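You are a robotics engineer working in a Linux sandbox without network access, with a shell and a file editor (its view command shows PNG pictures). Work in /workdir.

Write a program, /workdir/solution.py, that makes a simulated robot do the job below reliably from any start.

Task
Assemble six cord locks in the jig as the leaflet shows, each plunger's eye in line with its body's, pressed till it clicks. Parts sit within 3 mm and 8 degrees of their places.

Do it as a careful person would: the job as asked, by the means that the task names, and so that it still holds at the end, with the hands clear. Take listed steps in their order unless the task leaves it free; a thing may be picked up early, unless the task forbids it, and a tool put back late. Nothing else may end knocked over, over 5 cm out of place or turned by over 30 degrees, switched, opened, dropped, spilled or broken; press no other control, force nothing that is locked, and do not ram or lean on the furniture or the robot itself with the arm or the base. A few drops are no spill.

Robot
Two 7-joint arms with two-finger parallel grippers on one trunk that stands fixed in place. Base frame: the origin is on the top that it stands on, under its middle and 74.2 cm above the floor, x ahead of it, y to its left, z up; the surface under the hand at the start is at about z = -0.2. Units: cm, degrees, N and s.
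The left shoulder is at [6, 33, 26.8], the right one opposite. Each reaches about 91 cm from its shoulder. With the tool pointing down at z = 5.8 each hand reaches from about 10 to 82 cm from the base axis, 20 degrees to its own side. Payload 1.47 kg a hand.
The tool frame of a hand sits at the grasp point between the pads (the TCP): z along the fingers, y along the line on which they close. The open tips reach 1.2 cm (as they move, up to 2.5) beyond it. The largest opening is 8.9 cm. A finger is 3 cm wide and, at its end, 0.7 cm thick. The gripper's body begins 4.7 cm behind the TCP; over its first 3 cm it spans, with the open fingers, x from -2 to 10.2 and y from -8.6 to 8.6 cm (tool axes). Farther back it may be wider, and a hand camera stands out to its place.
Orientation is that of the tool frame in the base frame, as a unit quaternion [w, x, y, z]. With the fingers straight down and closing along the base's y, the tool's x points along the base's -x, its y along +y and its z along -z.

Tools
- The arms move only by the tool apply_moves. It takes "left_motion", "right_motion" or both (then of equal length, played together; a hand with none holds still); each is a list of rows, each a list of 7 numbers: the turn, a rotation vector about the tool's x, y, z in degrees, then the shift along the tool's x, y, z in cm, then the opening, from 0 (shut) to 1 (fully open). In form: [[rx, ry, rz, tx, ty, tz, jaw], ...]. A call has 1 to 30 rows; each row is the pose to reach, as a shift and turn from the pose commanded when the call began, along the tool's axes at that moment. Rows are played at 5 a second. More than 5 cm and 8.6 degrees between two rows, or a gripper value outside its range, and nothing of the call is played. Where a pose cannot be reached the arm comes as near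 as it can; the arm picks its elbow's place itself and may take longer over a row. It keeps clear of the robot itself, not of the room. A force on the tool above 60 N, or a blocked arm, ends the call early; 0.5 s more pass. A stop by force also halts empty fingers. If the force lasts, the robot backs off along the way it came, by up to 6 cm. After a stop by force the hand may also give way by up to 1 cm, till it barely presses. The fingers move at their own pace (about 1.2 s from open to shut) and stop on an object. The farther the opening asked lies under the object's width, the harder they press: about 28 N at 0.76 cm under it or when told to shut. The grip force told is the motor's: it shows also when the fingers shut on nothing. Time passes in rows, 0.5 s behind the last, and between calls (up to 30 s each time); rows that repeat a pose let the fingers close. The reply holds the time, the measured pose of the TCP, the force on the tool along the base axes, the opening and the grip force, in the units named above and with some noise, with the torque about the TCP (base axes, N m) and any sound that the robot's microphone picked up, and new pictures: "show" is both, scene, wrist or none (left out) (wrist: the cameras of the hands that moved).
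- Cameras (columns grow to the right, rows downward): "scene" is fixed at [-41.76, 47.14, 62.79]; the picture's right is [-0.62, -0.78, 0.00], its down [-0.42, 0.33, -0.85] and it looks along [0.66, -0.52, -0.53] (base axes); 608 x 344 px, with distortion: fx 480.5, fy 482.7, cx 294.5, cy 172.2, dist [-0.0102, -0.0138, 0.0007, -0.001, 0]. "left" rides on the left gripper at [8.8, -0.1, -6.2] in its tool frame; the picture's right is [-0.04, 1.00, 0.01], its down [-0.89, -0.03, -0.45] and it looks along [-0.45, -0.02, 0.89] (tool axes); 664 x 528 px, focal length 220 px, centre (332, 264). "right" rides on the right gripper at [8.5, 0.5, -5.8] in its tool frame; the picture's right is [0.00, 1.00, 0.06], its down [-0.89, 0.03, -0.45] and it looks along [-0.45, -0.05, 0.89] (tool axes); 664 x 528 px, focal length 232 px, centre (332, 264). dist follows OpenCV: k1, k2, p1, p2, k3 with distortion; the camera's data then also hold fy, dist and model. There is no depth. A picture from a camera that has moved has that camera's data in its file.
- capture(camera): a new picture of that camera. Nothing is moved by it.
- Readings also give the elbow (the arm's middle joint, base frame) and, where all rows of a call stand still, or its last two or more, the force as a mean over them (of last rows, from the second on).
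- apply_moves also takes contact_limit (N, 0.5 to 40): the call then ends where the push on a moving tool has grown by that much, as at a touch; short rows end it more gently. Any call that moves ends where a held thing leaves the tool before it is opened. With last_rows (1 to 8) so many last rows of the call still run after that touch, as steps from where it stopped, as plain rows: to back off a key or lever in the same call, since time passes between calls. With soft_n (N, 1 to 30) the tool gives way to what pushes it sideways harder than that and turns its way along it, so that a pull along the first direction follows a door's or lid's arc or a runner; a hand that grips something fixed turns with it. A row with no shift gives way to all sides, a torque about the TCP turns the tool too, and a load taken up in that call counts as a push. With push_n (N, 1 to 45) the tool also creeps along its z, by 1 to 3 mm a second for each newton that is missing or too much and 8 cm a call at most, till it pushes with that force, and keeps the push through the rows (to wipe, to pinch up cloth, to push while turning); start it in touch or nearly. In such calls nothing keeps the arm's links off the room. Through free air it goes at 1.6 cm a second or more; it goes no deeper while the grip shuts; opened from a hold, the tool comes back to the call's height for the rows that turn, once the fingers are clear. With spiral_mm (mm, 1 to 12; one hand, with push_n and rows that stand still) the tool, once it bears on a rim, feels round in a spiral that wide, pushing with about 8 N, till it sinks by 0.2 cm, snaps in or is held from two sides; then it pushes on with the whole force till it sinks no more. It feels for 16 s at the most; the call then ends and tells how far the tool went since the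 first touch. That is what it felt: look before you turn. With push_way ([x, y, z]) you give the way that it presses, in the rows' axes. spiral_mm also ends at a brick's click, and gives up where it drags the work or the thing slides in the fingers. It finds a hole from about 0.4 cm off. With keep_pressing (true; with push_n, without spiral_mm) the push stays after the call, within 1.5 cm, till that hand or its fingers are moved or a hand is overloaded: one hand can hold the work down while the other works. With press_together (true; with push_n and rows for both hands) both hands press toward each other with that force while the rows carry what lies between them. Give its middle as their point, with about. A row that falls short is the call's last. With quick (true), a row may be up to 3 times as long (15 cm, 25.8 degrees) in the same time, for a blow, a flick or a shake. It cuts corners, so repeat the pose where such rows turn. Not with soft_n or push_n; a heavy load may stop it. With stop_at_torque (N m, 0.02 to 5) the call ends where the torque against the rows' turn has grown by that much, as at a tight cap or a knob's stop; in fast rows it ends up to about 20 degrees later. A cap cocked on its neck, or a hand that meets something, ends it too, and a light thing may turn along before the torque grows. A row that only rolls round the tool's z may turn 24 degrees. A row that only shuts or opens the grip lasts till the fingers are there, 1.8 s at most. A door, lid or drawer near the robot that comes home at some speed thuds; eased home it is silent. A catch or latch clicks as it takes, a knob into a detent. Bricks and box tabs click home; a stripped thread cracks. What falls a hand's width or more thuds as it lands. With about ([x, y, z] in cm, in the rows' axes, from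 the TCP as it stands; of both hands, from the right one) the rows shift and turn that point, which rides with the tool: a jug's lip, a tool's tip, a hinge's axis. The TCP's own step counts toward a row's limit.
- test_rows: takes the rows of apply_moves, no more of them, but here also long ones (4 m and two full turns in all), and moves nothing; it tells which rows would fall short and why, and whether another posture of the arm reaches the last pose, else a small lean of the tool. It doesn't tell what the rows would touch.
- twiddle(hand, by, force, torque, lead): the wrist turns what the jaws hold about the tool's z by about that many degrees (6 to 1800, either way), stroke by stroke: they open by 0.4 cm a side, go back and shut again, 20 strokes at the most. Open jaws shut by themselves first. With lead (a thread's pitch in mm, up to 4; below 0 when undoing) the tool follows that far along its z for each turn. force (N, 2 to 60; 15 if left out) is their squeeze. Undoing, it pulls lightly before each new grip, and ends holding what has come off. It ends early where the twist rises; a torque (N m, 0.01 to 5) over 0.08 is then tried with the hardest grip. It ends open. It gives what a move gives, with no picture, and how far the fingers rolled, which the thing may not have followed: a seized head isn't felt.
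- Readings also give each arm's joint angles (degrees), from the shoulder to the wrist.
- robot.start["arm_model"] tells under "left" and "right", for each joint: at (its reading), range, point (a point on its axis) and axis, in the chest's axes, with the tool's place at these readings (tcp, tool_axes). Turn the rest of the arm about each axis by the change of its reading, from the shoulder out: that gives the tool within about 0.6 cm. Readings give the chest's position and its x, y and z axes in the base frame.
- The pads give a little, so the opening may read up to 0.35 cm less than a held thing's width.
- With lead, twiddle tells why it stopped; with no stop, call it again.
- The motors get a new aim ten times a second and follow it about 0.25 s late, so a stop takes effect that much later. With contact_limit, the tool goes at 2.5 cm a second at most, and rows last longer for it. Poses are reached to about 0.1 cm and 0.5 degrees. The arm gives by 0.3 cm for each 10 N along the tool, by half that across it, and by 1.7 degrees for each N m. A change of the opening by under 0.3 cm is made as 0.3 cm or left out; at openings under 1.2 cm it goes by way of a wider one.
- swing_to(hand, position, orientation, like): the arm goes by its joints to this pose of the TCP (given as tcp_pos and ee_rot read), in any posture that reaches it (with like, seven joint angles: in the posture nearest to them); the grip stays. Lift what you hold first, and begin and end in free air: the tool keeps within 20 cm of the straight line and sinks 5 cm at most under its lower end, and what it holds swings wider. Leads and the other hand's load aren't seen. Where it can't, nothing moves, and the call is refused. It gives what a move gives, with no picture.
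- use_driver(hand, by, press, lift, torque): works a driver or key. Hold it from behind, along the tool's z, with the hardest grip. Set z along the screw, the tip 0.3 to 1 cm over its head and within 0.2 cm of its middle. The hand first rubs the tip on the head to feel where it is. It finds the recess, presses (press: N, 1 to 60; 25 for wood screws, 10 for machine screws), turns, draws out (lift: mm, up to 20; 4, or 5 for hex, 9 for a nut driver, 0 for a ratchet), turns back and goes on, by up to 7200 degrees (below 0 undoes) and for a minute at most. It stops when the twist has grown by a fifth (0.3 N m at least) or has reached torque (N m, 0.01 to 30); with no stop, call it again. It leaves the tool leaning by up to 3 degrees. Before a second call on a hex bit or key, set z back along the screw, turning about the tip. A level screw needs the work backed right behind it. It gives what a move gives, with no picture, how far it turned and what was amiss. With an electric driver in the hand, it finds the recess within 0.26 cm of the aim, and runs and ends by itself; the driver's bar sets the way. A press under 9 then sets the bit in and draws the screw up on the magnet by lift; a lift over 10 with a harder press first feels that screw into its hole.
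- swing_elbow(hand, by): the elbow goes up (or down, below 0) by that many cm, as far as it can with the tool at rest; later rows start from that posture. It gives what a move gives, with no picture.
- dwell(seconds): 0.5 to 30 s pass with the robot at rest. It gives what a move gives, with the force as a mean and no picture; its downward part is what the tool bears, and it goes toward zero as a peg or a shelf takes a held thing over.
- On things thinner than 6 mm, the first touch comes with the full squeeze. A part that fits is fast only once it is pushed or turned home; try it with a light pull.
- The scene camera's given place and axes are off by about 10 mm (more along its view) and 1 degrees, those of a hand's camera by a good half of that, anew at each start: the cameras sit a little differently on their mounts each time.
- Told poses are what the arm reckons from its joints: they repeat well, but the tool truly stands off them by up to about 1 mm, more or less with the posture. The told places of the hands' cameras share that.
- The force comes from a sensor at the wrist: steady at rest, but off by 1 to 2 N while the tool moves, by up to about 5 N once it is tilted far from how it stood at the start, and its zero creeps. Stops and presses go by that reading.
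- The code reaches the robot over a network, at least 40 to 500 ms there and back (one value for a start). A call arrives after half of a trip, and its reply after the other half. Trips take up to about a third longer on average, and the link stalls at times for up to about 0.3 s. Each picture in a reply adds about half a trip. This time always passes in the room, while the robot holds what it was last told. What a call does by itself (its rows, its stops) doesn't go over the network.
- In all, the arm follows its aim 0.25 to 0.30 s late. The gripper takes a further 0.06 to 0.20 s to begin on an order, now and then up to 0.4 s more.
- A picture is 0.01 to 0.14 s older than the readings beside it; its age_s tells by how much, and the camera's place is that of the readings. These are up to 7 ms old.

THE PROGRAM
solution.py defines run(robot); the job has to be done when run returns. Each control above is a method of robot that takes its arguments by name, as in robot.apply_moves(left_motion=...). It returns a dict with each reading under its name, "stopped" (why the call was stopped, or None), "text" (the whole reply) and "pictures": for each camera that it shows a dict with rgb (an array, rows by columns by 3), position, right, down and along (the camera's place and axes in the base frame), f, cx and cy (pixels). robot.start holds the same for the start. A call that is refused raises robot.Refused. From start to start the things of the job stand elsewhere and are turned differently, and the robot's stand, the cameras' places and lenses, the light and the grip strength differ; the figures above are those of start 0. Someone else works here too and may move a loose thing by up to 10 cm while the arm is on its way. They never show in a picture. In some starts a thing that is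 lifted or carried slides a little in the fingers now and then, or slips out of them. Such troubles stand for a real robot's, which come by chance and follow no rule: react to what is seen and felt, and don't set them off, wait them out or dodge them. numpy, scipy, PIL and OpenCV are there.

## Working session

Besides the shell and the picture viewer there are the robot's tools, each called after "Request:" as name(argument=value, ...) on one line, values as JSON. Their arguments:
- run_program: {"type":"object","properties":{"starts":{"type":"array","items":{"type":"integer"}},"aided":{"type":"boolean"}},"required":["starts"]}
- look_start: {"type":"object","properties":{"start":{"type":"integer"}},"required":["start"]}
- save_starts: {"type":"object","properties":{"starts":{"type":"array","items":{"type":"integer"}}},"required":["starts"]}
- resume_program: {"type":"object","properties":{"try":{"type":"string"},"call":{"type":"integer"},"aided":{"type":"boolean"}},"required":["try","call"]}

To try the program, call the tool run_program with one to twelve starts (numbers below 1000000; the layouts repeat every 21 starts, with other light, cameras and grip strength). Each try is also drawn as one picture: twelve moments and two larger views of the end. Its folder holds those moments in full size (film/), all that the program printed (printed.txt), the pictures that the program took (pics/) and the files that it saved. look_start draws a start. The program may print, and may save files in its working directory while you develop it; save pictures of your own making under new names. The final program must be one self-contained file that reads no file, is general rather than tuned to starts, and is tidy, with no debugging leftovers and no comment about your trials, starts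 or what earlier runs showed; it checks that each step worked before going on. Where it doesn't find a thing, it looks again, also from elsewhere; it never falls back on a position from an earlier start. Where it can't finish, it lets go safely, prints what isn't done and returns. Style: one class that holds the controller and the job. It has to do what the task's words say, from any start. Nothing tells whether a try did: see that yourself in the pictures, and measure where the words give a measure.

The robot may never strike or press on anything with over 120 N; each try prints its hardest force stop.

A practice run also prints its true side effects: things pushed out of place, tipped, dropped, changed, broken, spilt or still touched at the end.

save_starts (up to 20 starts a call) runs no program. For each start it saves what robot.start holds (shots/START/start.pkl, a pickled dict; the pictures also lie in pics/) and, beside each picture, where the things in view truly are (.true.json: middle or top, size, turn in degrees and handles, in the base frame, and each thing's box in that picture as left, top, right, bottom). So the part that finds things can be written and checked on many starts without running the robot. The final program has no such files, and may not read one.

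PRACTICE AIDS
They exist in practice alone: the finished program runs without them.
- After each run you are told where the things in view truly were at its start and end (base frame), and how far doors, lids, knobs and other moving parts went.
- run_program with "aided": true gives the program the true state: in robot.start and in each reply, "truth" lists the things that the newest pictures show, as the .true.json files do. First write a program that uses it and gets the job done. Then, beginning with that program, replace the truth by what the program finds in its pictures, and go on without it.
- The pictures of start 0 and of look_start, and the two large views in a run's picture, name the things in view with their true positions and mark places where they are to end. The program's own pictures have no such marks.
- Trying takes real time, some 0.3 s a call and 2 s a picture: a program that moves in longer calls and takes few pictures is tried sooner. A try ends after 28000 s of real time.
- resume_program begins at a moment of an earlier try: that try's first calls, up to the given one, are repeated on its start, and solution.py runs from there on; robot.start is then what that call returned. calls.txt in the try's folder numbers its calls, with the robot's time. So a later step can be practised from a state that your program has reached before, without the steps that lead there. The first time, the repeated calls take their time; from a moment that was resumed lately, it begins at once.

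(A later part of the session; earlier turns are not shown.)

```bash
cd /workdir && cat src/56_parts* src/60_plan*
```

```text
    # ------------------------------------------------------- finding the parts

    def part_box(self, part):
        shape = SHAPES[part.kind]
        return box(part.pose @ pose_of(shape.middle * self.scale), shape.half * self.scale,
                   shape.half[1] * self.scale)

    def part_boxes(self, but=None):
        return [self.part_box(part) for part in self.parts if part is not but]

    def middle(self, part):
        return self.part_box(part).pose[:3, 3]

    def floor(self, points):
        """The height of what a part would rest on at these places."""
        heights = np.full(points.shape[:-1], self.table)
        for solid in self.jig_boxes() + self.racks + self.feet:
            under = box_distance(points * [1, 1, 0] + solid.pose[2, 3] * Z, solid) < 0
            heights = np.where(under, np.maximum(heights, solid.pose[2, 3] + solid.half[2]), heights)
        return heights

    def tints(self, view, points):
        """How much more of each colour the picture has at these points than wood or grey have."""
        image = cv2.transform(np.log(view.rgb + np.float32(10)), np.float32(list(TINTS.values())))
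        nearest = points.reshape(-1, 3)[np.linalg.norm(points - view.pose[:3, 3], axis=-1).argmin()]
        table = self.grid(pose_of([*nearest[:2], self.table]), (-10, 10), (-10, 10), 0.7)
        wood = self.pick_pixels(image, self.project(view, table))[self.in_sight(view, table, self.screens())]
        image -= np.maximum(np.median(wood if len(wood) else image[-1], axis=0), [0.15, 0.15, 0.15, -9])
        image[..., 3] *= 1 - cv2.dilate(np.uint8(cv2.blur(image[..., 2], (3, 3)) > 0.35), np.ones((5, 5)))
        return dict(zip(TINTS, cv2.split(self.pick_pixels(image, self.project(view, points)))))

    def find_spots(self, views, centre, half):
        """Places round a centre where the pictures agree on a small patch of one of the colours."""
        if not views:
            return []
        step, screens = 0.15, self.screens()
        points = self.grid(pose_of(centre, self.jig.pose[:3, :3]), *np.outer(half, [-1, 1]), step)
        points[..., 2] = self.floor(points) + 0.6
        bare = clearance(points[..., None, :] * [1, 1, 0] + self.table * Z, 0.2, screens) > 0
        maps, seen = dict.fromkeys(TINTS, 0), 0.05
        for view in views:
            weight = np.float32(self.weight(view, points, screens))
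            maps = {colour: maps[colour] + weight * tint for colour, tint in self.tints(view, points).items()}
            seen = seen + weight
        vivid = np.max([maps[colour] for colour in HUES], axis=0) / seen
        bare &= cv2.dilate(np.uint8(vivid > 0.5), np.ones((5, 5))) == 0
        spots = []
        for colour in TINTS:
            tint, steel = maps[colour] / seen, colour == "steel"
            known = np.float32((seen > 0.3) & (bare | (not steel)))
            hoop = cv2.circle(np.zeros((31, 31), np.float32), (15, 15), 7 if steel else 13, 1, 2)
            around = np.sqrt(cv2.filter2D(known * np.maximum(tint, 0) ** 2, -1, hoop).clip(0)
                             / (cv2.filter2D(known, -1, hoop) + 1))
            score = cv2.GaussianBlur(known * tint, None, 2 if steel else 3) - around * (1.5 if steel else 0.7)
            peaks = (score == cv2.dilate(score, np.ones((13, 13)))) & (score > (0.025 if steel else 0.15))
            spots += [Record(colour=colour, place=points[i, j], score=score[i, j])
                      for i, j in np.argwhere(peaks & (steel | (tint == vivid)))]
        return sorted(spots, key=lambda spot: -spot.score)

    def resting(self, kind, rotation, place):
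        """The pose of a part that rests with its middle over a place."""
        shape = SHAPES[kind]
        lowest = ((shape.points - shape.middle) @ rotation[2]).min() * self.scale
        in_nest = np.linalg.norm((placed(self.jig.pose, NESTS * self.scale) - place)[:, :2], axis=1).min() < 0.7
        height = self.floor(place) - lowest - (in_nest and abs(rotation[2, 2]) > 0.9) * NEST_DEPTH * self.scale
        return pose_of([*place[:2], height], rotation) @ pose_of(-shape.middle * self.scale)

    def match_patch(self, colour, kind, poses, views, solids, reach=0.8):
        """Shift the poses over the level to cover a colour: the best score, its pose, the colour's strength."""
        shape, step, half = SHAPES[kind], 0.06 if kind == "spring" else 0.1, 32
        centre, margin = placed(poses[0], shape.middle[None] * self.scale)[0], round(reach / step)
        points = self.grid(pose_of(centre), *[np.array([-half - margin, half + margin + 0.5]) * step] * 2, step)
        weights, tints = [], []
        for view in views:
            eye = view.pose[:3, 3]
            behind = eye + (points - eye) * (eye[2] - self.table) / (eye[2] - centre[2])
            weights.append(np.float32(self.weight(view, behind if colour == "steel" else points, solids)))
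            tints.append(weights[-1] * self.tints(view, points)[colour].clip(-0.1, 0.6))
        best = (0, poses[0], 0)
        for pose in poses:
            covered, size = np.zeros((2, 2 * margin + 1, 2 * margin + 1)) + 1e-3
            for view, weight, tint in zip(views, weights, tints):
                eye, drawn = view.pose[:3, 3], np.zeros((2 * half + 1,) * 2, np.uint8)
                for hull in shape.hulls:
                    rays = placed(pose, hull * self.scale) - eye
                    flat = (eye - centre + rays * (centre[2] - eye[2]) / rays[:, 2:])[:, :2]
                    flat = np.int32((flat / step + half) * 16)
                    if kind == "spring":
                        coils = np.int32(np.linspace(*np.split(flat, 2), 8))
                        coils = np.int32(coils * 0.9 + coils.mean(1, keepdims=True) * 0.1)
                        cv2.polylines(drawn, coils, True, 255, 1, cv2.LINE_AA, 4)
                    else:
                        cv2.fillConvexPoly(drawn, cv2.convexHull(flat), 255, cv2.LINE_8, 4)
                drawn = cv2.GaussianBlur(drawn / np.float32(255), None, 0.1 / step)
                covered = covered + cv2.matchTemplate(tint, drawn, cv2.TM_CCORR)
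                size = size + cv2.matchTemplate(weight, drawn ** 2, cv2.TM_CCORR).clip(0)
            score = cv2.resize(covered / np.sqrt(size), None, fx=5, fy=5, interpolation=cv2.INTER_CUBIC)
            _, top, _, at = cv2.minMaxLoc(score)
            if top > best[0]:
                shift = ((np.array(at) - 2) / 5 - margin) * step
                best = top, pose_of([*shift, 0]) @ pose, top / np.sqrt(size[at[1] // 5, at[0] // 5] + 1)
        return best

    def face_the_marks(self, part, views):
        """Turn a part about its axis, and a body end over end, to where the pictures show its holes."""
        middle, (holes, facings, steps) = SHAPES[part.kind].middle, MARKS[part.kind].transpose(1, 0, 2)
        poses = spun(part.pose, np.arange(-90, 90, 3.0))
        if part.kind == "body":
            poses = np.r_[poses, poses @ pose_of(2 * middle * self.scale, turn(X, 180))]
        score = 0
        for view in views:
            places = [placed(poses, (holes + side * steps) * self.scale) for side in (0, 1, -1)]
            hole, *walls = (np.log(self.pick_pixels(view.rgb, self.project(view, place)) + 15.0) for place in places)
            darker, paler = (np.min([(wall - hole) @ mix for wall in walls], axis=0).clip(0)
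                             for mix in ((0.5, 0.5, 0.5), TINTS[part.colour]))
            contrast = paler + darker * (np.sum(holes * facings, 1) > 0)
            square = np.sum(unit(view.pose[:3, 3] - places[0]) * (facings @ poses[:, :3, :3].transpose(0, 2, 1)), 2)
            score = score + np.sum(contrast * np.clip(square - 0.3, 0, 0.25)
                                   * self.weight(view, places[0], self.screens()), axis=1)
        part.pose = poses[np.argmax(score)]

    def settle(self, part):
        """Let a part come to rest; one that lies nearly on its flat is taken to lie on it."""
        roll = wrap(angle_about(part.pose[:3, 2], part.pose[:3, 1], Z), 180)
        pose = spun(part.pose, roll * (abs(roll) < 25 and 45 < tilt(part.pose) < 135))
        poses = np.array([self.resting(part.kind, rotation, self.middle(part)) for rotation in
                          turn(np.cross(Z, pose[:3, 2]), np.arange(-18, 18.1, 0.5)) @ pose[:3, :3]])
        part.pose = poses[placed(poses, SHAPES[part.kind].middle[None] * self.scale)[:, 0, 2].argmin()]

    def refit(self, part, views):
        """Correct the pose of a resting part by the pictures; tell how well it then fits."""
        solids = self.screens() + self.part_boxes(but=part)
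        if part.kind == "spring":
            poses = [self.resting("spring", turn(Z, yaw) @ part.pose[:3, :3], self.middle(part))
                     for yaw in (range(-12, 13, 2) if tilt(part.pose) > 45 else [0])]
            _, part.pose, strength = self.match_patch("steel", "spring", poses, views[:8], solids)
            return min(1, 3 * strength)
        part.pose, _, quality = self.fit(SHAPES[part.kind], part.pose, self.scale, views[:8],
                                         (0.3, 0.3, 0, 0, 0, 8, 0), (3, 2, 2), solids)
        return quality

    def identify(self, colour, place, views, expected=None):
        """The part that lies at a place: its kind, its pose and how well the pictures bear that out."""
        views = self.nearest_views(place + 0.5 * Z, 16, views)
        steel, guesses = colour == "steel", []
        solids = self.screens() + self.part_boxes()
        for kind in ("spring",) if steel else ("body", "plunger"):
            for lean in TILTS[kind]:
                yaws = [0] if lean % 180 == 0 else range(0, 360 if kind == "plunger" else 180, 10)
                poses = [self.resting(kind, turn(Z, yaw) @ turn(X, lean), place) for yaw in yaws]
                cover, pose, _ = self.match_patch(colour, kind, poses, views[:8], solids)
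                guesses.append((cover, Record(kind=kind, colour=colour, pose=pose, nest=None)))
        most = max(cover for cover, _ in guesses)
        guesses = [(cover / max(most, 1e-6), part) for cover, part in guesses if cover >= 0.8 * most]
        if expected and not steel:
            guesses.append((0.95, expected))
        for _, part in guesses:
            for _ in range(2):
                if not steel:
                    self.face_the_marks(part, views)
                    self.settle(part)
                part.quality = self.refit(part, views)
        return max(guesses, key=lambda guess: guess[0] + (0 if steel else guess[1].quality))[1]

    def tries_at(self, place):
        return sum(np.linalg.norm((place - tried)[:2]) < 1 for tried in self.tried)

    def lacking(self, kind, colour):
        """How many more parts of this sort the job needs than are known."""
        return (sum(colour in (nest.colour, "steel") for nest in self.nests)
                - sum((part.kind, part.colour) == (kind, colour) for part in self.parts))

    def forget(self, part):
        self.parts = [known for known in self.parts if known is not part]

    def take_stock(self, views, centre, half):
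        """Note anew which loose parts lie in an area, up to as many as the job needs."""
        area = box(pose_of(centre, self.jig.pose[:3, :3]), [*half, 99])
        bench = box(self.jig.pose @ pose_of(BENCH[0]), [*BENCH[1], 99])
        self.parts = [part for part in self.parts if part.nest or box_distance(self.middle(part), area) > 0]
        known, found = list(self.parts), []
        for spot in self.find_spots(views, centre, np.add(half, 3)):
            if (spot.score > 0.04 and box_distance(spot.place, area) < 0.5 and box_distance(spot.place, bench) < 0
                    and clearance(spot.place[None], 0.2, self.part_boxes()) > 0):
                part = self.identify(spot.colour, spot.place, views)
                if part.quality > 0.32:
                    self.parts.append(part)
                    found.append((spot.score * part.quality ** 2 / (1 + self.tries_at(spot.place)), part))
        self.parts = known
        for _, part in sorted(found, key=lambda find: -find[0]):
            if self.lacking(part.kind, part.colour) > 0:
                self.parts.append(part)
        self.fence_in()

    def fence_in(self):
        """Count the bench beyond where the job's own things have lain as taken by other people's."""
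        marks = [self.middle(part) for part in self.parts] + [0 * X, self.leaflet.pose[:3, 3]]
        marks, ways = placed(np.linalg.inv(self.jig.pose), np.array(marks)), np.array([X, -X, Y])
        self.extent = np.maximum(self.extent, (marks @ ways.T).max(0))
        self.fences = [box(self.jig.pose @ pose_of(way * (extent + gap + 50) - JIG_HEIGHT * Z),
                           np.abs(way) * -100 + [150, 150, height])
                       for way, extent in zip(ways, self.extent) for gap, height in ((2.7, 2.8), (8, 13))]
        for arm in self.arms.values():
            arm.strains.clear()

    def views_of(self, part):
        """Close pictures of a part: from above, and aslant from both sides of its eye."""
        side = angle_about(Z, X, part.pose[:3, 0]) + 90 * (part.kind != "spring")
        views = [self.look_at(self.middle(part) + 0.3 * Z, 12, bearing=bearing)
                 for bearing in (side - 35, side + 35, None)]
        return [view for view in views if view]

    def search_near(self, place):
        """Look over the bench round a place, and note anew what lies there."""
        place = np.r_[place[:2], self.table + 2]
        around = place + 9 * turn(Z, np.arange(0, 360, 90) + 35 * len(self.tried)) @ X
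        views = [self.look_at(spot, 20) for spot in [place, *around]]
        self.take_stock([view for view in views if view], place, (14, 14))

    def search_bench(self):
        """Look over the whole bench, each time from other places, and note anew what lies on it."""
        spots = self.bench_spots() + 4 * turn(Z, 110 * len(self.tried)) @ X
        views = [self.look_at(spot, 21) for spot in spots]
        self.take_stock([view for view in views if view], placed(self.jig.pose, np.array(BENCH[:1]))[0], BENCH[1])

    # --------------------------------------------------------- planning grips

    def crowding(self, arm, poses, gaps, solids):
        """The cost of tool poses for how near the hand comes to things; infinite where it would touch."""
        tips = placed(poses, np.concatenate([self.finger_points(gap) for gap in gaps]))
        near = [solid for solid in solids[1:] if box_distance(poses[:, :3, 3], solid).min() < 5]
        fingers = np.minimum(clearance(tips, 0, near), 2 * (tips[..., 2].min(1) - self.table) - 0.1)
        palm = self.hand_gap(arm, poses, max(gaps), solids, fingers=False)
        cost = 12 * np.maximum(0, 0.45 - fingers) ** 2 + 1.5 * np.maximum(0, 1.5 - palm) ** 2
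        return np.where((fingers > 0.02) & (palm > 0.3), cost, np.inf)

    def obstacles(self, *passable):
        return (self.furniture() + self.fences + self.trunk + self.feet
                + [self.part_box(part) for part in self.parts if not any(part is p for p in passable)])

    def pinches(self, part):
        """Where the fingers can close on a part: point, direction, width, and if it can go in so."""
        _, flat_way, axis = part.pose[:3, :3].T
        lying = abs(axis[2]) < 0.7
        ways = np.outer((1, -1), unit(np.cross(Z, axis))) if lying else turn(axis, np.arange(0, 360, 15)) @ flat_way
        for (i, (height, radius, flat)), way in itertools.product(enumerate(HOLDS[part.kind]), ways):
            square, point = abs(way @ flat_way), part.pose[:3, 3] + height * self.scale * axis
            width = 2 * self.scale * (flat if square > 0.99 else radius)
            if lying:
                for skew in (0, 14, -14):
                    yield point, turn(Z, skew) @ way, width, i == 0 and not skew
            elif (radius == flat or not 0.8 < square < 0.99) and (i == 0 or axis[2] < 0):
                yield point, way, width, i == 0
        if lying:
            outline = placed(part.pose, SHAPES[part.kind].points * self.scale)
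            for way in np.cross(Z, ways):
                yield self.middle(part), way, 2 * SHAPES[part.kind].half[2] * self.scale, False
                for diagonal in turn(Z, np.array([-35, 35])) @ way:
                    corners = outline[np.argsort(outline @ diagonal)[[0, -1]]]
                    yield corners.mean(0), diagonal, np.ptp(corners @ diagonal), False

    def placing_costs(self, arm, poses, width, solids):
        return ((180 - tilt(poses)) / 40) ** 2 + self.crowding(arm, poses, (width, width + 0.6), solids)

    def grips(self, part, to_fit, goals, costs):
        """The grips on a resting part for which there is room, with the least cost of using each."""
        leans, asides, depths = np.transpose(list(itertools.product(
            np.arange(-60, 61, 7.5 if 45 < tilt(part.pose) < 135 else 15), (-1, -0.5, 0, 0.5, 1), (0.42, 0.28))))
        solids, outline = self.obstacles(part), placed(part.pose, SHAPES[part.kind].points * self.scale)
        order, options = np.argsort(costs), []
        unlike = order[np.unique(np.round(goals[order, 2], 2), axis=0, return_index=True)[1]]
        for (point, way, width, fits), arm in itertools.product(self.pinches(part), self.arms.values()):
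            down = unit(way * way[2] - Z)
            shifts = np.c_[asides * (1.5 - depths), 0 * depths, depths - self.tip_reach(width)]
            poses = pose_of(point, np.c_[np.cross(way, down), way, down] @ turn(Y, leans)) @ pose_of(shifts)
            x, y, z = placed(np.linalg.inv(poses), outline).T
            jammed = np.any((abs(x) < 1.6) & (z < self.tip_reach(width) + 0.1) & (abs(y) > width / 2 + 0.2), 0)
            if jammed.all() or to_fit and not fits:
                continue
            holds = np.linalg.inv(part.pose) @ poses
            wide, narrow = (self.crowding(arm, poses, (width, width + play), solids) for play in (0.9, 0.5))
            taking = (np.minimum(wide, narrow + 0.5) + (leans / 40) ** 2 + 0.4 * asides ** 2 + 10 * (0.42 - depths)
                      + 8 * max(0, width / self.scale - 2 * SHAPES[part.kind].half[2])
                      + 0.7 * (abs(way @ part.pose[:3, 2]) > 0.1))
            placing = np.min([costs[i] + self.placing_costs(arm, goals[i] @ holds, width, solids[:1])
                              for i in unlike], axis=0)
            options += [Record(arm=arm, pose=poses[i], hold=holds[i], width=width, placing=placing[i],
                               opening=width + (0.9 if wide[i] < narrow[i] + 0.5 else 0.5), cost=taking[i] + placing[i])
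                        for i in np.flatnonzero(~jammed & np.isfinite(taking + placing)
                                                & ((tilt(holds) > 127) | (not to_fit)))]
        return options

    def plan(self, part, goals, costs, nest=None):
        """The easiest way to take a part and bring it to one of the goals, or None."""
        solids, best = self.obstacles(part, *(nest.parts if nest and part.kind == "plunger" else [])), None
        for grip in itertools.islice(self.easiest(self.grips(part, bool(nest), goals, costs), 3000), 150):
            if best and grip.cost + 1 > best.cost:
                break
            poses = goals @ grip.hold
            totals = grip.cost - grip.placing + costs + self.placing_costs(grip.arm, poses, grip.width, solids)
            options = [Record(arm=grip.arm, pose=pose, grip=grip, goal=goal, nest=nest, cost=total)
                       for pose, goal, total in zip(poses, goals, totals)
                       if total < (best.cost if best else np.inf) and abs(pose[2, 1]) < 0.2]
            found = next(self.easiest(options, 60), None)
            if found and (not best or found.cost < best.cost):
                best = found
        return best

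    def bench_goals(self, part, leans):
        """Poses of a part, tipped by one of the leans, at a few places with much room; and their costs."""
        points = self.grid(raised(self.jig.pose, -JIG_HEIGHT * self.scale), (-24, 38), (-18, 18), 1.5).reshape(-1, 3)
        room = np.minimum(clearance(points[:, None], 0, self.obstacles(part)[1:]),
                          clearance(points[:, None] + 10 * Z, 8, self.screens()))
        hinge = np.cross(part.pose[:3, 2], Z) if 45 < tilt(part.pose) < 135 else part.pose[:3, 0]
        goals, costs = [], []
        for rank in range(4):
            place = points[room.argmax()]
            for (i, lean), yaw in itertools.product(enumerate(leans), range(0, 360, 45)):
                goals.append(self.resting(part.kind, turn(Z, yaw) @ turn(hinge, lean) @ part.pose[:3, :3], place))
                costs.append(0.3 * (rank + i) if room.max() > 2.8 else np.inf)
            room[np.linalg.norm(points - place, axis=1) < 9] = 0
        return np.array(goals), np.array(costs)

    def plan_next_move(self, part, nest):
        """The easiest way to bring a part into a nest, or None.

        A part that stands on its head is first laid down, and a body that lies is first stood up.
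        """
        now = tilt(part.pose)
        if now > 135:
            return self.plan(part, *self.bench_goals(part, (60, -60)))
        if now > 45 and part.kind == "body":
            return self.plan(part, *self.bench_goals(part, (now, now - 8, now - 16)))
        yaws, seats = np.arange(0, 360, 30 if part.kind == "spring" else 180), SEATS[part.kind]
        goals = np.concatenate([spun(raised(self.nest_pose(nest), seat * self.scale), yaws) for seat in seats])
        costs = np.repeat(2.0 * np.arange(len(seats)), len(yaws))
        plan = self.plan(part, goals, costs, nest)
        if not plan and part.kind == "spring" and now > 45:
            part.pose = part.pose @ pose_of(2 * SHAPES["spring"].middle * self.scale, turn(X, 180))
            plan = self.plan(part, goals, costs, nest)
        return plan

    def plan_setting_aside(self, part, nest):
        """The easiest way to move a part to a clear place; with a nest, so that the next move is easy."""
        (goals, costs), pose, plans = self.bench_goals(part, [0]), part.pose, []
        while len(plans) < 8:
            plan = self.plan(part, goals, costs)
            if not plan or not nest:
                return plans[0] if plans else plan
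            part.pose = plan.goal
            onward, part.pose = self.plan_next_move(part, nest), pose
            plan.cost = onward.cost if onward else np.inf
            plans = sorted([*plans, plan], key=lambda known: known.cost)
            if plan.cost < EASY:
                break
            costs[np.abs(goals - plan.goal).max((1, 2)) < 0.1] = np.inf
        return plans[0]

    def nest_pose(self, nest):
        """The pose of the foot of the body in a nest."""
        return self.jig.pose @ nest.seat
```

```bash
cd /workdir && cat src/70_handle* src/80_job* dev/dbg.py
```

```text
    # ---------------------------------------------------------- handling parts

    def take_hold(self, arm, part, pose, width):
        """Go down round a part and close the fingers on it."""
        self.close_in(arm, raised(pose, 1.8))
        self.close_in(arm, pose, 0.2, contact_limit=TOUCH)
        if self.tool_pose(arm)[2, 3] > pose[2, 3] + 0.25:
            self.setbacks.append((arm, pose))
            raise RuntimeError("the fingers met something on their way down")
        if abs(self.set_gap(arm, width - 0.6) - width) > 0.3:
            raise RuntimeError("the fingers did not close on the " + part.kind)
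        held = np.linalg.inv(self.tool_pose(arm)) @ part.pose
        middle = placed(held, SHAPES[part.kind].middle[None] * self.scale)[0]
        arm.load = Record(pose=pose_of(-middle[1] * Y) @ held, middle=middle, width=width, origin=pose)
        self.forget(part)

    def lower(self, arm, pose, start):
        """Feel down to a pose from a height above it; tell how far short of it the tool ended."""
        self.close_in(arm, raised(pose, start), 0.4, contact_limit=TOUCH)
        if not self.reply["stopped"]:
            self.close_in(arm, pose, 0.1, contact_limit=TOUCH)
        return self.tool_pose(arm)[2, 3] - pose[2, 3]

    def release(self, arm, width):
        """Open the fingers a little wider than a part, and lift the hand clear."""
        self.set_gap(arm, width + 0.6)
        self.slide(arm, raised(arm.aim, HOVER + 1), 1)

    def let_go(self, arm):
        """Let go of the part in the hand; tell where it was left."""
        load, arm.load = arm.load, None
        left_at = self.tool_pose(arm) @ load.pose
        self.release(arm, load.width)
        return left_at

    def pick_up(self, part, grip, views):
        """Take a part from where it rests, after a last look at it."""
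        arm = grip.arm
        arm.gap = grip.opening
        self.hover(arm, grip.pose)
        last, before = self.look(arm), part.pose
        quality = self.refit(part, [last])
        moved, part.pose = np.linalg.norm(part.pose[:3, 3] - before[:3, 3]), before
        self.note('hover', part, last, quality=quality, moved=moved)
        if self.in_sight(last, self.middle(part)[None, None], self.screens() + self.part_boxes(but=part)):
            if quality < 0.25 or moved > 0.5:
                raise RuntimeError(f"the {part.kind} is not where it was")
            self.refit(part, [last, *views])
        self.take_hold(arm, part, part.pose @ grip.hold, grip.width)
        self.slide(arm, raised(arm.aim, HOVER), 1)

    def set_down(self, arm, goal):
        """Put the held part on the bench, feeling for it."""
        pose = goal @ np.linalg.inv(arm.load.pose)
        self.hover(arm, pose)
        self.lower(arm, raised(pose, -0.3), 0.8)
        return self.let_go(arm)

    def jig_seen_in(self, views, hidden=()):
        return self.fit(JIG, self.jig.pose, self.scale, views, (0.08, 0.08, 0.08, 0.1, 0.1, 0.1, 0),
                        (3, 2, 2), self.racks + self.part_boxes() + list(hidden))[0]

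    def insert(self, part, plan, nest):
        """Bring the held part over its nest and feel it in, trying beside the aim where it meets the rim."""
        arm = plan.arm
        self.hover(arm, plan.goal @ np.linalg.inv(arm.load.pose))
        view = self.look(arm)
        part.pose = self.tool_pose(arm) @ arm.load.pose
        self.note('over', part, view)
        goal = self.jig_seen_in([view], [self.part_box(part)]) @ np.linalg.inv(self.jig.pose) @ plan.goal
        depth = self.nest_pose(nest)[2, 3] + RIMS[part.kind] * self.scale - plan.goal[2, 3]
        past, along = PAST[part.kind], unit(np.cross(arm.aim[:3, 1], Z))
        for x, y, yaw in AIMS:
            pose = (pose_of(x * along + y * arm.aim[:3, 1] - past * Z) @ spun(goal, yaw * (part.kind == "body"))
                    @ np.linalg.inv(arm.load.pose))
            short = self.lower(arm, pose, past + depth + 0.3)
            self.note('lower', part, None, x=x, y=y, short=short - past, depth=depth, force=self.reply[arm.hand + '_ft_force'], stop=bool(self.reply['stopped']))
            if short - past < 0.45 * depth:
                return self.let_go(arm)
            self.slide(arm, raised(arm.aim, max(past + depth + 0.3 - short, 0.4)), 0.3)
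        self.setbacks.append((arm, plan.pose))
        raise RuntimeError(f"the {part.kind} would not go in")

    def examine(self, part):
        """Look at a body or plunger in its nest: how far it is turned and stands proud; None if it is not seen."""
        views = self.views_of(part)
        others = [self.part_box(known) for known in self.parts if known is not part and known.kind != "spring"]
        starts = spun(raised(self.nest_pose(part.nest), SEATS[part.kind][0] * self.scale), np.arange(-90, 90, 15))
        fits = [self.fit(SHAPES[part.kind], start, self.scale, views, (0.15, 0.15, 0.3, 1, 1, 10, 0),
                         (4, 3, 2, 2, 2), self.screens() + others) for start in (part.pose, *starts)]
        pose, _, quality = max(fits, key=lambda fit: fit[2])
        part.pose = self.jig.pose @ np.linalg.inv(self.jig_seen_in(views)) @ pose
        off = np.linalg.inv(self.nest_pose(part.nest)) @ part.pose
        self.note('exam', part, views, quality=quality)
        if quality < 0.35 or tilt(off) > 10 or np.linalg.norm(off[:2, 3]) > 0.4:
            return None
        return wrap(angle_about(Z, X, off[:3, 0]), 180), off[2, 3] - SEATS[part.kind][0] * self.scale

    def from_above(self, part, gaps, depth):
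        """The easiest pose in which upright fingers reach that far below the top of a fitted part."""
        top = self.middle(part) + SHAPES[part.kind].half[2] * self.scale * Z
        yaws = np.array([yaw for yaw in range(0, 360, 15) if not depth or abs(wrap(yaw, 180)) > 50])
        poses = pose_of(top + (self.tip_reach(gaps[0]) - depth) * Z,
                        turn(Z, yaws + angle_about(Z, X, part.pose[:3, 0])) @ POINTING_DOWN)
        options = [Record(arm=arm, pose=pose,
                          cost=cost + np.linalg.norm(pose - arm.aim, axis=0) @ [0.2, 0.2, 0, 0.02])
                   for arm in self.arms.values()
                   for pose, cost in zip(poses, self.crowding(arm, poses, gaps, self.obstacles(*part.nest.parts)))
                   if np.isfinite(cost)]
        option = next(self.easiest(options), None)
        if not option:
            raise RuntimeError(f"no hand can get at nest {part.nest.number}")
        arm = option.arm
        arm.gap = gaps[-1]
        self.hover(arm, option.pose)
        return arm, self.jig_seen_in([self.look(arm)]) @ np.linalg.inv(self.jig.pose) @ option.pose

    def straighten(self, part, by, proud):
        """Turn a fitted part about its axis, and push it down where it stands proud."""
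        width = 2 * HOLDS[part.kind][0][1] * self.scale
        arm, pose = self.from_above(part, (width, width + 0.7), 0.5)
        self.take_hold(arm, part, pose, width)
        arm.load = None
        self.parts.append(part)
        self.close_in(arm, spun(pose, -by), contact_limit=2 * TOUCH)
        if proud > 0.2:
            self.lower(arm, raised(spun(pose, -by), -proud), proud)
        self.release(arm, width)
        part.pose = spun(part.pose, by)

    def count_parts(self, nest):
        """How many of its parts a nest shows from above: a coloured rim, a pale coil in it, a head on it."""
        foot = self.nest_pose(nest)
        view = self.look_at(foot[:3, 3] + 2.3 * Z, 12)
        if not view:
            raise RuntimeError(f"no camera can look into nest {nest.number}")
        rings = [level(ring(radius), height) for radius, height in
                 ((0.66, 2.57), (0.12, 1.45), (0.36, 1.45), (0.42, 1.45), (0.48, 1.45))]
        points = placed(self.jig_seen_in([view]) @ nest.seat, np.array(rings) * self.scale)
        rim, middle, *coil = np.float32(self.pick_pixels(view.rgb, self.project(view, points)))
        tint, bright = np.log(np.median(rim, axis=0) + 10) @ TINTS[nest.colour], rim.max(1).mean() + 1
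        head, coil = middle.max(1).mean() / bright, (np.min(coil, 2).max(0).mean() - middle.min(1).mean()) / bright
        self.note('bore', Record(kind='body', colour=nest.colour, pose=foot), view, tint=tint, head=head, coil=coil)
        return 0 if tint < 0.4 else 3 if head > 0.8 else 2 if coil > 0.08 else 1

    def press(self, nest):
        """Push the plunger down with the shut fingertips, harder and harder, till it clicks."""
        arm, pose = self.from_above(nest.parts[-1], (0,), 0)
        clicks, motion, drifted = self.clicks, arm.hand + "_motion", np.zeros(3)
        self.lower(arm, raised(pose, -0.1), 0.5)
        for force in PRESSES:
            drift = (pose[:3, 3] - self.tool_pose(arm)[:3, 3]) @ pose[:3, :3] * [1, 1, 0]
            if force <= 45:
                self.reply = self.robot.apply_moves(**{motion: [[0, 0, 0, *drift, 0]] * 10}, push_n=force)
            else:
                self.reply = self.robot.apply_moves(**{motion: [[0, 0, 0, *(drift + 0.2 * Z), 0]] * 10})
            drifted += drift
            self.listen()
            self.note('press', nest.parts[-1], None, force=self.reply[arm.hand + '_ft_force'], at=self.tool_pose(arm)[:3, 3] - pose[:3, 3], heard=self.reply.get("heard"))
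            if self.clicks > clicks or self.reply["stopped"]:
                break
        slack = -drifted - (0.034 * force + 0.15) * Z
        shifts = [*np.linspace(slack / 6, slack, 6), slack - Z] if not self.reply["stopped"] else [-Z]
        self.reply = self.robot.apply_moves(**{motion: [[0, 0, 0, *shift, 0] for shift in shifts]})
        self.arrived(arm, self.told_pose(arm))
        self.slide(arm, raised(arm.aim, HOVER))

    # ----------------------------------------------------------------- the job

    def survey(self):
        """Find the jig, read the leaflet, and note where the racks and the parts are."""
        if not self.take_bearings():
            raise RuntimeError("the jig and its leaflet were not found")
        self.scan_bench()
        colours = self.read_leaflet()
        for x in (18, -10, 8, 26, 0):
            if not colours:
                self.keep(self.look_at(placed(self.leaflet.pose, np.array([[x, 6, 1]]))[0], 15))
                self.find_leaflet(self.calibrate())
                colours = self.read_leaflet()
        if not colours:
            raise RuntimeError("the leaflet could not be read")
        self.nests = [Record(number=i + 1, colour=colour, parts=[], checked=0, clicked=False, yaws={},
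                             seat=pose_of((NESTS[i] - NEST_DEPTH * Z) * self.scale))
                      for i, colour in enumerate(colours)]
        self.last_seen = self.jig.pose[:3, 3]
        self.find_racks()
        for arm in self.arms.values():
            self.set_gap(arm, 2.6)
        self.take_stock(self.views, placed(self.jig.pose, np.array(BENCH[:1]))[0], BENCH[1])
        if len(self.parts) < len(KINDS) * len(self.nests):
            self.search_bench()

    def distance(self, part, place):
        return np.linalg.norm((self.middle(part) - place)[:2])

    def choose(self, kind, nest):
        """The loose part to be moved next, and whether it is for the nest or only in its way."""
        loose = [part for part in self.parts if not part.nest]
        for part in loose:
            if (self.floor(self.middle(part)) > self.table + 1 and self.tries_at(self.middle(part)) < 4
                    and self.distance(part, self.nest_pose(nest)[:3, 3]) < 3.5):
                return part, False
        suited = [part for part in loose if part.kind == kind and part.colour in (nest.colour, "steel")]
        if not suited:
            raise RuntimeError(f"no {kind} was found for nest {nest.number}")

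        def merit(part):
            room = clearance(self.middle(part)[None], 0, self.obstacles(part)[1:])
            return min(room, 2.5) - self.tries_at(self.middle(part)) - self.distance(part, self.last_seen) / 300

        return max(suited, key=merit), True

    def inspect(self, part):
        """Have a close look at a loose part; return the part as it is now seen, and the pictures."""
        self.last_seen = self.middle(part)
        self.tried.append(self.last_seen)
        views = self.views_of(part)
        self.forget(part)
        spots = [spot.place for spot in self.find_spots(views, self.last_seen, (4, 4))
                 if spot.colour == part.colour and self.distance(part, spot.place) < 1]
        seen = self.identify(part.colour, spots[0] if spots else self.last_seen - 0.5 * Z, views, part)
        self.note('inspect', seen, views, quality=seen.quality, spot=len(spots))
        if seen.kind != part.kind or seen.quality < (0.22 if spots else 0.4) or part.kind == "spring" and not spots:
            raise RuntimeError(f"the {part.kind} is not where it was")
        self.parts.append(seen)
        return seen, views

    def fit_part(self, kind, nest):
        """Put a part of a kind into a nest, or else move something so that the next go can."""
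        part, wanted = self.choose(kind, nest)
        part, views = self.inspect(part)
        plan = self.plan_next_move(part, nest) if wanted else None
        if not plan or plan.cost > EASY and tilt(part.pose) > 45:
            aside = self.plan_setting_aside(part, nest if wanted else None)
            if aside and (not plan or aside.cost < plan.cost - 1.5):
                plan = aside
        near = [other for other in self.parts
                if other is not part and not other.nest and self.distance(other, self.last_seen) < 4]
        if not plan and near:
            part, views = self.inspect(min(near, key=lambda other: self.tries_at(self.middle(other))
                                           + self.distance(other, self.last_seen)))
            plan = self.plan_setting_aside(part, None)
        if not plan:
            raise RuntimeError(f"there is no room to grip the {part.kind}")
        self.note('plan' if plan.nest else 'aside', part, None, plan=plan)
        self.pick_up(part, plan.grip, views)
        self.last_seen = plan.goal[:3, 3]
        if plan.nest:
            self.enter(nest, self.insert(part, plan, nest))
        else:
            part.pose = self.set_down(plan.arm, plan.goal)
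            self.parts.append(part)
            self.tried = [place for place in self.tried if self.distance(part, place) > 1.5]

    def enter(self, nest, pose=None):
        """Note that the next part is in a nest."""
        kind = KINDS[len(nest.parts)]
        if pose is None or kind == "spring":
            pose = raised(self.nest_pose(nest), (0.2 if kind == "spring" else SEATS[kind][0]) * self.scale)
        nest.parts.append(Record(kind=kind, colour="steel" if kind == "spring" else nest.colour,
                                 pose=pose, nest=nest, turns=0))
        self.parts.append(nest.parts[-1])

    def strike_off(self, nest, count):
        """Note that a nest holds no more than so many parts."""
        for part in nest.parts[count:]:
            self.forget(part)
        nest.parts, nest.checked = nest.parts[:count], min(nest.checked, count)

    def check(self, nest):
        """See that the next part in a nest sits as it should, and put it straight if it does not."""
        part = nest.parts[nest.checked]
        seen = self.count_parts(nest) > 1 if part.kind == "spring" else self.examine(part)
        if not seen:
            self.strike_off(nest, nest.checked)
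            raise RuntimeError(f"the {part.kind} is not seen in nest {nest.number}")
        if part.kind != "spring":
            nest.yaws[part.kind], proud = seen
            by = (nest.yaws["body"] / 2 if part.kind == "plunger" else 0) - nest.yaws[part.kind]
            if (abs(by) > 2.5 + 0.5 * part.turns or proud > 0.2) and part.turns < 4 and not nest.clicked:
                part.turns += 1
                return self.straighten(part, by, proud)
        if part.kind == "body":
            mouth = placed(np.linalg.inv(self.jig.pose) @ part.pose, 2.3 * Z[None])[0]
            nest.seat[:2, 3] = mouth[:2]
        nest.checked += 1

    def go_on_with(self, nest):
        """Do the next thing that a nest needs."""
        clicks = self.clicks
        try:
            if nest.checked < len(nest.parts):
                self.check(nest)
            elif len(nest.parts) < len(KINDS):
                self.fit_part(KINDS[len(nest.parts)], nest)
            else:
                nest.checked -= 1
                self.press(nest)
        finally:
            nest.clicked |= self.clicks > clicks and len(nest.parts) == len(KINDS)

    def make_safe(self):
        """Put back what a hand holds, and lift the hands clear."""
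        for arm in self.arms.values():
            if arm.aim[2, 3] < self.table + 9:
                if not arm.load:
                    self.set_gap(arm, max(arm.gap, self.reply[arm.hand + "_finger_gap"] + 0.5))
                self.slide(arm, raised(arm.aim, HOVER), 1)
            if arm.load:
                self.last_seen = self.set_down(arm, arm.load.origin @ arm.load.pose)[:3, 3]

    def recover(self, nest, everywhere):
        """After a mishap, see what the nest holds and where the loose parts are."""
        self.make_safe()
        if nest.parts and not nest.clicked:
            count = self.count_parts(nest)
            self.strike_off(nest, count)
            if count == len(nest.parts) + 1:
                self.enter(nest)
        self.search_near(self.last_seen)
        if everywhere or len(self.parts) < len(KINDS) * len(self.nests):
            self.search_bench()

    def attempt(self, step, *details):
        """Do a step, and tell whether it went without a mishap."""
        try:
            step(*details)
            return True
        except (RuntimeError, ValueError, cv2.error, self.robot.Refused) as mishap:
            print("Mishap:", mishap)
            self.note('mishap', mishap)
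            return False

    def build_up(self, nest, count):
        """Work at a nest till it holds so many parts, all checked and the last one clicked, or give up."""
        mishaps, well = 0, True
        for _ in range(24):
            if nest.checked >= count and (count < len(KINDS) or nest.clicked) or mishaps > 7:
                return
            if well and not any(arm.load for arm in self.arms.values()):
                well = self.attempt(self.go_on_with, nest)
            else:
                well = self.attempt(self.recover, nest, mishaps == 4)
            mishaps += not well

    def note(self, *a, **k):
        pass

    def report(self):
        for nest in self.nests:
            if len(nest.parts) < len(KINDS):
                print(f"Not done: nest {nest.number} has no {KINDS[len(nest.parts)]}.")
            elif not nest.clicked:
                print(f"Not done: the plunger in nest {nest.number} has not clicked.")
            elif nest.checked < len(KINDS) or np.ptp([0, *nest.yaws.values()]) > 8:
                print(f"Not done: the eyes in nest {nest.number} are not seen to be in line.")
            else:
                print(f"Done: the {nest.colour} cord lock in nest {nest.number}.")

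    def assemble(self):
        if self.attempt(self.survey):
            for count, _, nest in itertools.product((1, 2, 3), range(2), self.nests):
                self.build_up(nest, count)
        else:
            print("Not done: no cord lock has been assembled.")
        self.attempt(self.make_safe)
        for arm in self.arms.values():
            self.attempt(self.park, arm)
        self.report()


def run(robot):
    CordLockJob(robot).assemble()


import pickle, traceback, time
np.set_printoptions(precision=2, suppress=True, linewidth=200, legacy='1.25')
NAMES = {'body': 'cord lock body', 'spring': 'small spring', 'plunger': 'loose plunger'}
class Dbg(CordLockJob):
    kept = []
    def look(s, a):
        v = super().look(a); v.truth = s.reply.get('truth'); v.true_tool = s.tool_pose(a); return v
    def arrived(s, a, goal):
        ok = super().arrived(a, goal)
        if not ok and not s.reply['stopped']:
            off = np.linalg.inv(goal) @ s.told_pose(a)
            print(f'#{s.calls[0]} short', a.hand, goal[:3, 3].round(), off[:3, 3].round(1), turn_vector(off[:3, :3]).round(), s.joints(a).round(), 'gaps', np.ravel(s.gaps(a, s.joints(a)[None])).round(1))
        return ok
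    def note(s, tag, part, views=None, **k):
        if tag == 'mishap':
            print(f'#{s.calls[0]} at', '>'.join(f.name for f in traceback.extract_tb(part.__traceback__)[1:]))
            return
        views = [] if views is None else views if isinstance(views, list) else [views]
        txt = ''; u = None
        if 'plan' in k:
            p = k.pop('plan'); g = p.grip
            txt = f"{p.arm.hand} cost {p.cost:.1f} lean {180 - tilt(g.pose):.0f}/{180 - tilt(p.pose):.0f} camz {g.pose[2,0]:.1f} open {g.opening - g.width:.1f} load {np.linalg.inv(g.hold)[:3,3]} goal {p.goal[:3,3]}"
        if views and views[-1].truth:
            T = [t for t in views[-1].truth if t['name'] == NAMES[part.kind]]
            if T:
                u = min(T, key=lambda t: np.linalg.norm(t['centre'] - s.middle(part)))
                tl = tilt(part.pose)
                yaw = angle_about(Z, X, part.pose[:3, 0]) if tl < 45 else angle_about(Z, -Y, part.pose[:3, 2])
                txt += f"err {s.middle(part) - u['centre']} tilt {tl:.0f}/{u['tilt']} dyaw {wrap(yaw - u['yaw'], 180):.1f} jigyaw {wrap(u['yaw'] - angle_about(Z, X, s.jig.pose[:3, 0]), 180):.1f}"
        print(f"#{s.calls[0]} {s.reply['time_s']:.0f}s {tag} {part.colour} {part.kind} {np.round(s.middle(part), 1)} {txt}", ' '.join(f'{a}={np.round(np.float64(b), 2) if not isinstance(b, (str, bool, type(None))) else b}' for a, b in k.items()))
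        for v in views:
            w = Record(**v.__dict__); w.free = None; w.arm = v.arm.hand
            s.kept.append(Record(tag=tag, call=s.calls[0], view=w, kind=part.kind, colour=part.colour, pose=part.pose.copy(), truth=u, info=k,
                                 parts=[Record(kind=p.kind, colour=p.colour, pose=p.pose.copy(), nest=None) for p in s.parts if p is not part]))
def run(robot):
    import builtins
    calls, swings, out = [0], [], open('log.txt', 'w')
    globals()['print'] = lambda *a: builtins.print(*a, file=out, flush=True)
    for name in ('apply_moves', 'swing_to'):
        def wrapped(f=getattr(robot, name), name=name, **k):
            if name == 'swing_to':
                a = J.arms[k['hand']]; swings.append(Record(call=calls[0], hand=k['hand'], start=J.joints(a), other=J.joints(J.other(a)), k=k, gap=a.gap, why=None, end=None))
            try: r = f(**k)
            except robot.Refused as e:
                if name == 'swing_to': swings[-1].why = str(e)
                raise
            calls[0] += 1
            if name == 'swing_to': swings[-1].end = r[k['hand'] + '_joint angles']
            if (r.get('stopped') and 'contact_limit' not in k) or (r.get('heard') and 'push_n' not in k): print(f'#{calls[0]} !! {name}', r.get('stopped'), r.get('heard'))
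            return r
        setattr(robot, name, wrapped)
    J = Dbg(robot); J.calls = calls; t0 = time.process_time()
    try: J.assemble()
    except Exception: print(traceback.format_exc()); builtins.print(traceback.format_exc()[-600:])
    finally:
        builtins.print('cpu', round(time.process_time() - t0), 'clicked', sum(n.clicked for n in J.nests), 'refused', sum(bool(s.why) for s in swings), '/', len(swings), 'mishaps', open('log.txt').read().count('Mishap'))
        for v in J.views: v.free = v.looks = None
        J.robot = Record(start=robot.start); pickle.dump((J.__dict__, J.kept, swings), open('J.pkl', 'wb'))
```

```bash
cd /workdir && cat dev/mock.py dev/t43.py dev/t28.py dev/data.py dev/ed.py dev/lg.sh dev/t45.py; ls runs | tail -20
```

```text
exec(open('/workdir/dev/data.py').read())
np.set_printoptions(precision=1, suppress=True, linewidth=200, legacy='1.25')
class Mock:
    class Refused(Exception): pass
    def __init__(s,J): s.J=J; s.start=J.robot.start; s.n=0; s.log=[]; s.low=99
    def state(s,a,q):
        J=s.J; r=dict(J.reply); T=J.forward(a,q); h=a.hand
        r.update({h+'_joint angles':q,h+'_tcp_pos':T[:3,3],h+'_ee_rot':np.roll(Rotation.from_matrix(T[:3,:3]).as_quat(),1),h+'_finger_gap':a.gap+.5,'stopped':None}); s.n+=1
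        return r
    def apply_moves(s,**k):
        J=s.J; h=[x for x in HANDS if x+'_motion' in k][0]; a=J.arms[h]; q=J.joints(a)
        for row in k[h+'_motion']:
            n=J.follow(a,q,a.aim@small_pose(np.r_[row[3:6],row[:3]]))
            if n is None or np.any(n<a.limits[:,0]-[0,0,0,0,0,60,0]) or np.any(n>a.limits[:,1]): s.log.append('limit'); break
            g=J.gaps(a,np.array([n,q])); s.low=min(s.low,g[1][0])
            if g[0][0]<min(-1.0,g[0][1]): s.log.append('short'); break
            q=n
        return s.state(a,q)
    def swing_to(s,hand,position,like,orientation):
        J=s.J; a=J.arms[hand]
        if J.gaps(a,np.linspace(J.joints(a),like,30))[0].min()<1: s.log.append('refused'); raise s.Refused('no way')
        s.log.append('swing'); return s.state(a,np.array(like))
def mocked(s):
    J=stocked(s); J.robot=Mock(J); J.setbacks=[]; J.tried=[]
    J.look=lambda a: Record(pose=a.aim@a.mount)
    for a in J.arms.values():
        a.errors=a.errors*0; a.load=None; q=J.parking(a); q[6]=0; J.reply=J.robot.state(a,q); a.aim=J.told_pose(a)
    return J
def carry(J,p,nest):
    st='view'; plan=None
    try:
        n=len(J.views_of(p))
        if n<2: return f'{n} views',plan
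        st='plan'; plan=J.plan_next_move(p,nest) or J.plan_setting_aside(p,None)
        if not plan: return 'no plan',plan
        a=plan.arm; g=plan.grip; a.gap=g.opening; st='hover'; J.hover(a,g.pose)
        st='down'
        if not J.slide(a,g.pose,1): J.setbacks.append((a,g.pose)); return st,plan
        a.gap=g.width-.6; J.reply=J.robot.state(a,J.joints(a)); a.load=Record(middle=placed(np.linalg.inv(g.hold),SHAPES[p.kind].middle[None])[0]); J.forget(p)
        J.slide(a,raised(a.aim,HOVER),1); st='carry'; J.hover(a,plan.pose); a.load=None; J.parts.append(p)
        st='exam'
        if not J.look_at(J.nest_pose(nest)[:3,3]+2.3*Z,12): return st,plan
    except RuntimeError as e:
        for a in J.arms.values():
            if a.load: a.load=None; J.parts.append(p)
        return st,plan
    return None,plan
exec(open('/workdir/dev/mock.py').read())
def one(i):
    rng=np.random.default_rng(i); s=[12,16,20,0][i%4]; J=mocked(s); out=[]; t0=time.time(); N=0
    while N<6:
        c=np.array([[6,33],[6,-33],[0,0]])[rng.integers(3)]; d=rng.uniform(6,13); an=rng.uniform(-100,100)
        pl=np.r_[c,J.table]+d*turn(Z,an)@X
        if abs(pl[1])>40 or clearance((pl+Z)[None],1.1,J.trunk+J.feet+J.part_boxes()+J.furniture()[1:])<0: continue
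        N+=1; kind,lean=[('spring',0),('body',0),('plunger',81)][rng.integers(3)]
        p=Record(kind=kind,colour='red',nest=None,pose=J.resting(kind,turn(Z,rng.uniform(0,360))@turn(X,lean),pl)); J.parts.append(p); J.fence_in()
        res=[]; J.robot.log=[]
        for _ in range(4):
            r,plan=carry(J,p,J.nests[3])
            res.append(f"{r or 'ok'}"+(f':{plan.arm.hand[0]}{plan.cost:.0f}' if plan else ''))
            if not r or r=='no plan': break
        if len(res)>1 or r: print(i,N,kind,pl[:2],res,{k:J.robot.log.count(k) for k in set(J.robot.log)},flush=True)
        J.forget(p)
each(one,list(map(int,sys.argv[1:])) or range(8))
exec(open('/workdir/dev/data.py').read())
def one(s):
    J=stocked(s); out=[]; t0=time.time(); costs={}
    T=[u for u in J.truth if u['name'] in KINDS]
    for p in J.parts:
        if min(np.linalg.norm(u['centre']-J.middle(p)) for u in T)>.3 and p.kind!='plunger': out.append(f'FALSE {p.kind} {p.quality:.2f}')
    q=min(p.quality for p in J.parts if p.kind=='spring')
    for kind in ('body','spring','plunger'):
        for n in J.nests:
            c=[p for p in J.parts if not p.nest and p.kind==kind and p.colour in(n.colour,'steel')]
            if not c: out.append('MISSING '+kind); continue
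            p=max(c,key=lambda p:clearance(J.middle(p)[None],0,J.obstacles(p)[1:]))
            pl=J.plan_next_move(p,n)
            if not pl or pl.cost>9:
                a=J.plan_setting_aside(p,n)
                out.append(f"{kind[0]}{n.number}{np.round(J.middle(p)[:2])} {pl and round(pl.cost,1)}>{a and round(a.cost,1)}")
            else: costs.setdefault(kind[0],[]).append(round(pl.cost))
            p.nest=n; n.parts.append(p); p.pose=raised(J.nest_pose(n),{'body':0,'spring':.22,'plunger':1.5}[kind]*J.scale)
    print(s,len(J.parts),f'q{q:.2f} {time.time()-t0:.0f}s',' '.join(k+''.join('%x'%c for c in v) for k,v in costs.items()),' | '.join(out),flush=True)
each(one,list(map(int,sys.argv[1:])) or range(21))
exec(open('/workdir/dev/meas.py').read())
def load(s,path=None):
    path=path or sorted(glob.glob(f'/workdir/runs/02[012]_start{s}/J.pkl'))[-1]
    d,L,log=pickle.load(open(path,'rb'))
    J=CordLockJob(d['robot']); d.pop('trunk'); J.__dict__.update(d)
    for v in J.views: J.locate_view(v)
    J.leaflet.width=90; J.leaflet.height=30
    T={}
    for v in J.views:
        for t in getattr(v,'truth',None) or []:
            T[(t['name'],tuple(np.round(t['centre'],0)))]=t
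    for t in J.robot.start.get('truth',[]): T.setdefault((t['name'],tuple(np.round(t['centre'],0))),t)
    out=[]
    for t in T.values():
        if not any(u['name']==t['name'] and np.linalg.norm(np.subtract(u['centre'],t['centre']))<0.4 for u in out): out.append(t)
    J.truth=out
    return J,L
def ready(s):
    J,L=load(s); f=f'/workdir/dev/cache/r{s}.pkl'
    if not os.path.exists(f):
        J.order=J.read_leaflet(); J.find_racks(); pickle.dump((J.order,J.leaflet,J.racks),open(f,'wb'))
    J.order,J.leaflet,J.racks=pickle.load(open(f,'rb'))
    return J
def each(f,items=range(21)):
    import multiprocessing as mp
    cv2.setNumThreads(1)
    return mp.Pool(2).map(f,items,1)
KINDS={'cord lock body':'body','small spring':'spring','loose plunger':'plunger'}
def crop(J,v,p,r=1.9,n=130,txt=''):
    c=J.project(v,p); half=r*v.f/((p-v.pose[:3,3])@v.pose[:3,2])
    x,y=np.meshgrid(*[np.linspace(-half,half,n)]*2)
    im=(255*np.clip(cv2.remap(v.rgb,np.float32(x+c[0]),np.float32(y+c[1]),cv2.INTER_CUBIC)/240,0,1)**.8).astype('u1')
    cv2.putText(im,f'{txt} {np.linalg.norm(p-v.pose[:3,3]):.0f}',(2,10),0,.35,(0,255,0)); return im
def stocked(s):
    J=ready(s); f=f'/workdir/dev/cache/stock{s}.pkl'
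    for a in J.arms.values(): a.strains={}; a.gap=2.6
    for a in J.arms.values(): a.limits[5,0]=2
    J.nests=[Record(number=i+1,colour=c,seat=pose_of((NESTS[i]-NEST_DEPTH*Z)*J.scale),parts=[]) for i,c in enumerate(J.order)]
    if not os.path.exists(f):
        J.take_stock(J.views,placed(J.jig.pose,np.array(BENCH[:1]))[0],BENCH[1]); pickle.dump(J.parts,open(f,'wb'))
    J.parts=pickle.load(open(f,'rb')); J.fence_in()
    return J
def from_run(name):
    d,K,S=pickle.load(open(f'/workdir/runs/{name}/J.pkl','rb'))
    J=CordLockJob(d['robot']); lim={h:a.limits for h,a in J.arms.items()}; d.pop('trunk'); d.pop('feet'); J.__dict__.update(d)
    for h,a in J.arms.items(): a.limits=lim[h]; a.strains={}; a.load=None
    for k in K: k.view.arm=J.arms[k.view.arm]
    for v in J.views+[k.view for k in K]: J.locate_view(v)
    return J,K,S
def edit(name,*pairs):
    p=name if name.startswith('/') else '/workdir/src/'+name; s=open(p).read()
    for a,b in pairs:
        if isinstance(a,tuple):
            i=s.index(a[0]); j=s.index(a[1],i+1) if a[1] else len(s); s=s[:i]+b+s[j:]
        else:
            assert a in s,(name,a)
            s=s.replace(a,b)
    open(p,'w').write(s)
# usage: lg.sh run pattern before after
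grep -v " press \| bore " runs/$1/log.txt | grep -B${3:-3} -A${4:-1} "$2" | sed 's/  */ /g; s/ jigyaw [-0-9.]*//; s/ goal .*//; s/\. / /g; s/\.\]/]/g; s/go_on_with>//; s/quality/q/' | cut -c1-150
exec(open('/workdir/dev/data.py').read())
np.set_printoptions(precision=1, suppress=True, linewidth=200)
R=[]
for r in sorted(os.listdir('runs')):
  if r[:3] in('025','027','032'):
    J,K,S=from_run(r)
    for s in S:
        a=J.arms[s.hand]; a.gap=s.gap; q=np.linspace(s.start,s.k['like'],40); g=J.gaps(a,q,s.other)[0]
        if g.min()<3 or q[:,5].min()<2: continue
        T=J.forward(a,q); w=T[:,:3,3]; ch=w[-1]-w[0]; sh=np.clip((w-w[0])@ch/max(ch@ch,1e-6),0,1)
        m,rad=J.arm_balls(a,q); n=len(ARM_BALLS)
        wr=(np.linalg.norm(m[:,n+1:,None]-m[:,None,10:18],axis=-1)-rad[n+1:,None]-rad[10:18]).min()
        R.append([bool(s.why),np.linalg.norm(w-w[0]-np.outer(sh,ch),axis=1).max(),np.linalg.norm(w-np.linspace(w[0],w[-1],40),axis=1).max(),w[[0,-1],2].min()-w[:,2].min(),wr,np.abs(q[-1]-q[0]).max(),w[:,2].min(),np.linalg.norm(w[-1]-s.k['position'])])
R=np.array(R); print(R[R[:,0]==1,1:]); ok=R[R[:,0]==0,1:]; print(len(ok),np.percentile(ok,[0,1,50,99,100],axis=0))
025_start20
025_start3
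025_start5
025_start9
026_start5
027_start12
027_start16
027_start3
027_start8
028_start16
029_start16
030_start16
031_start16
032_start12
032_start13
032_start16
032_start20
032_start3
032_start7
033_start16
```

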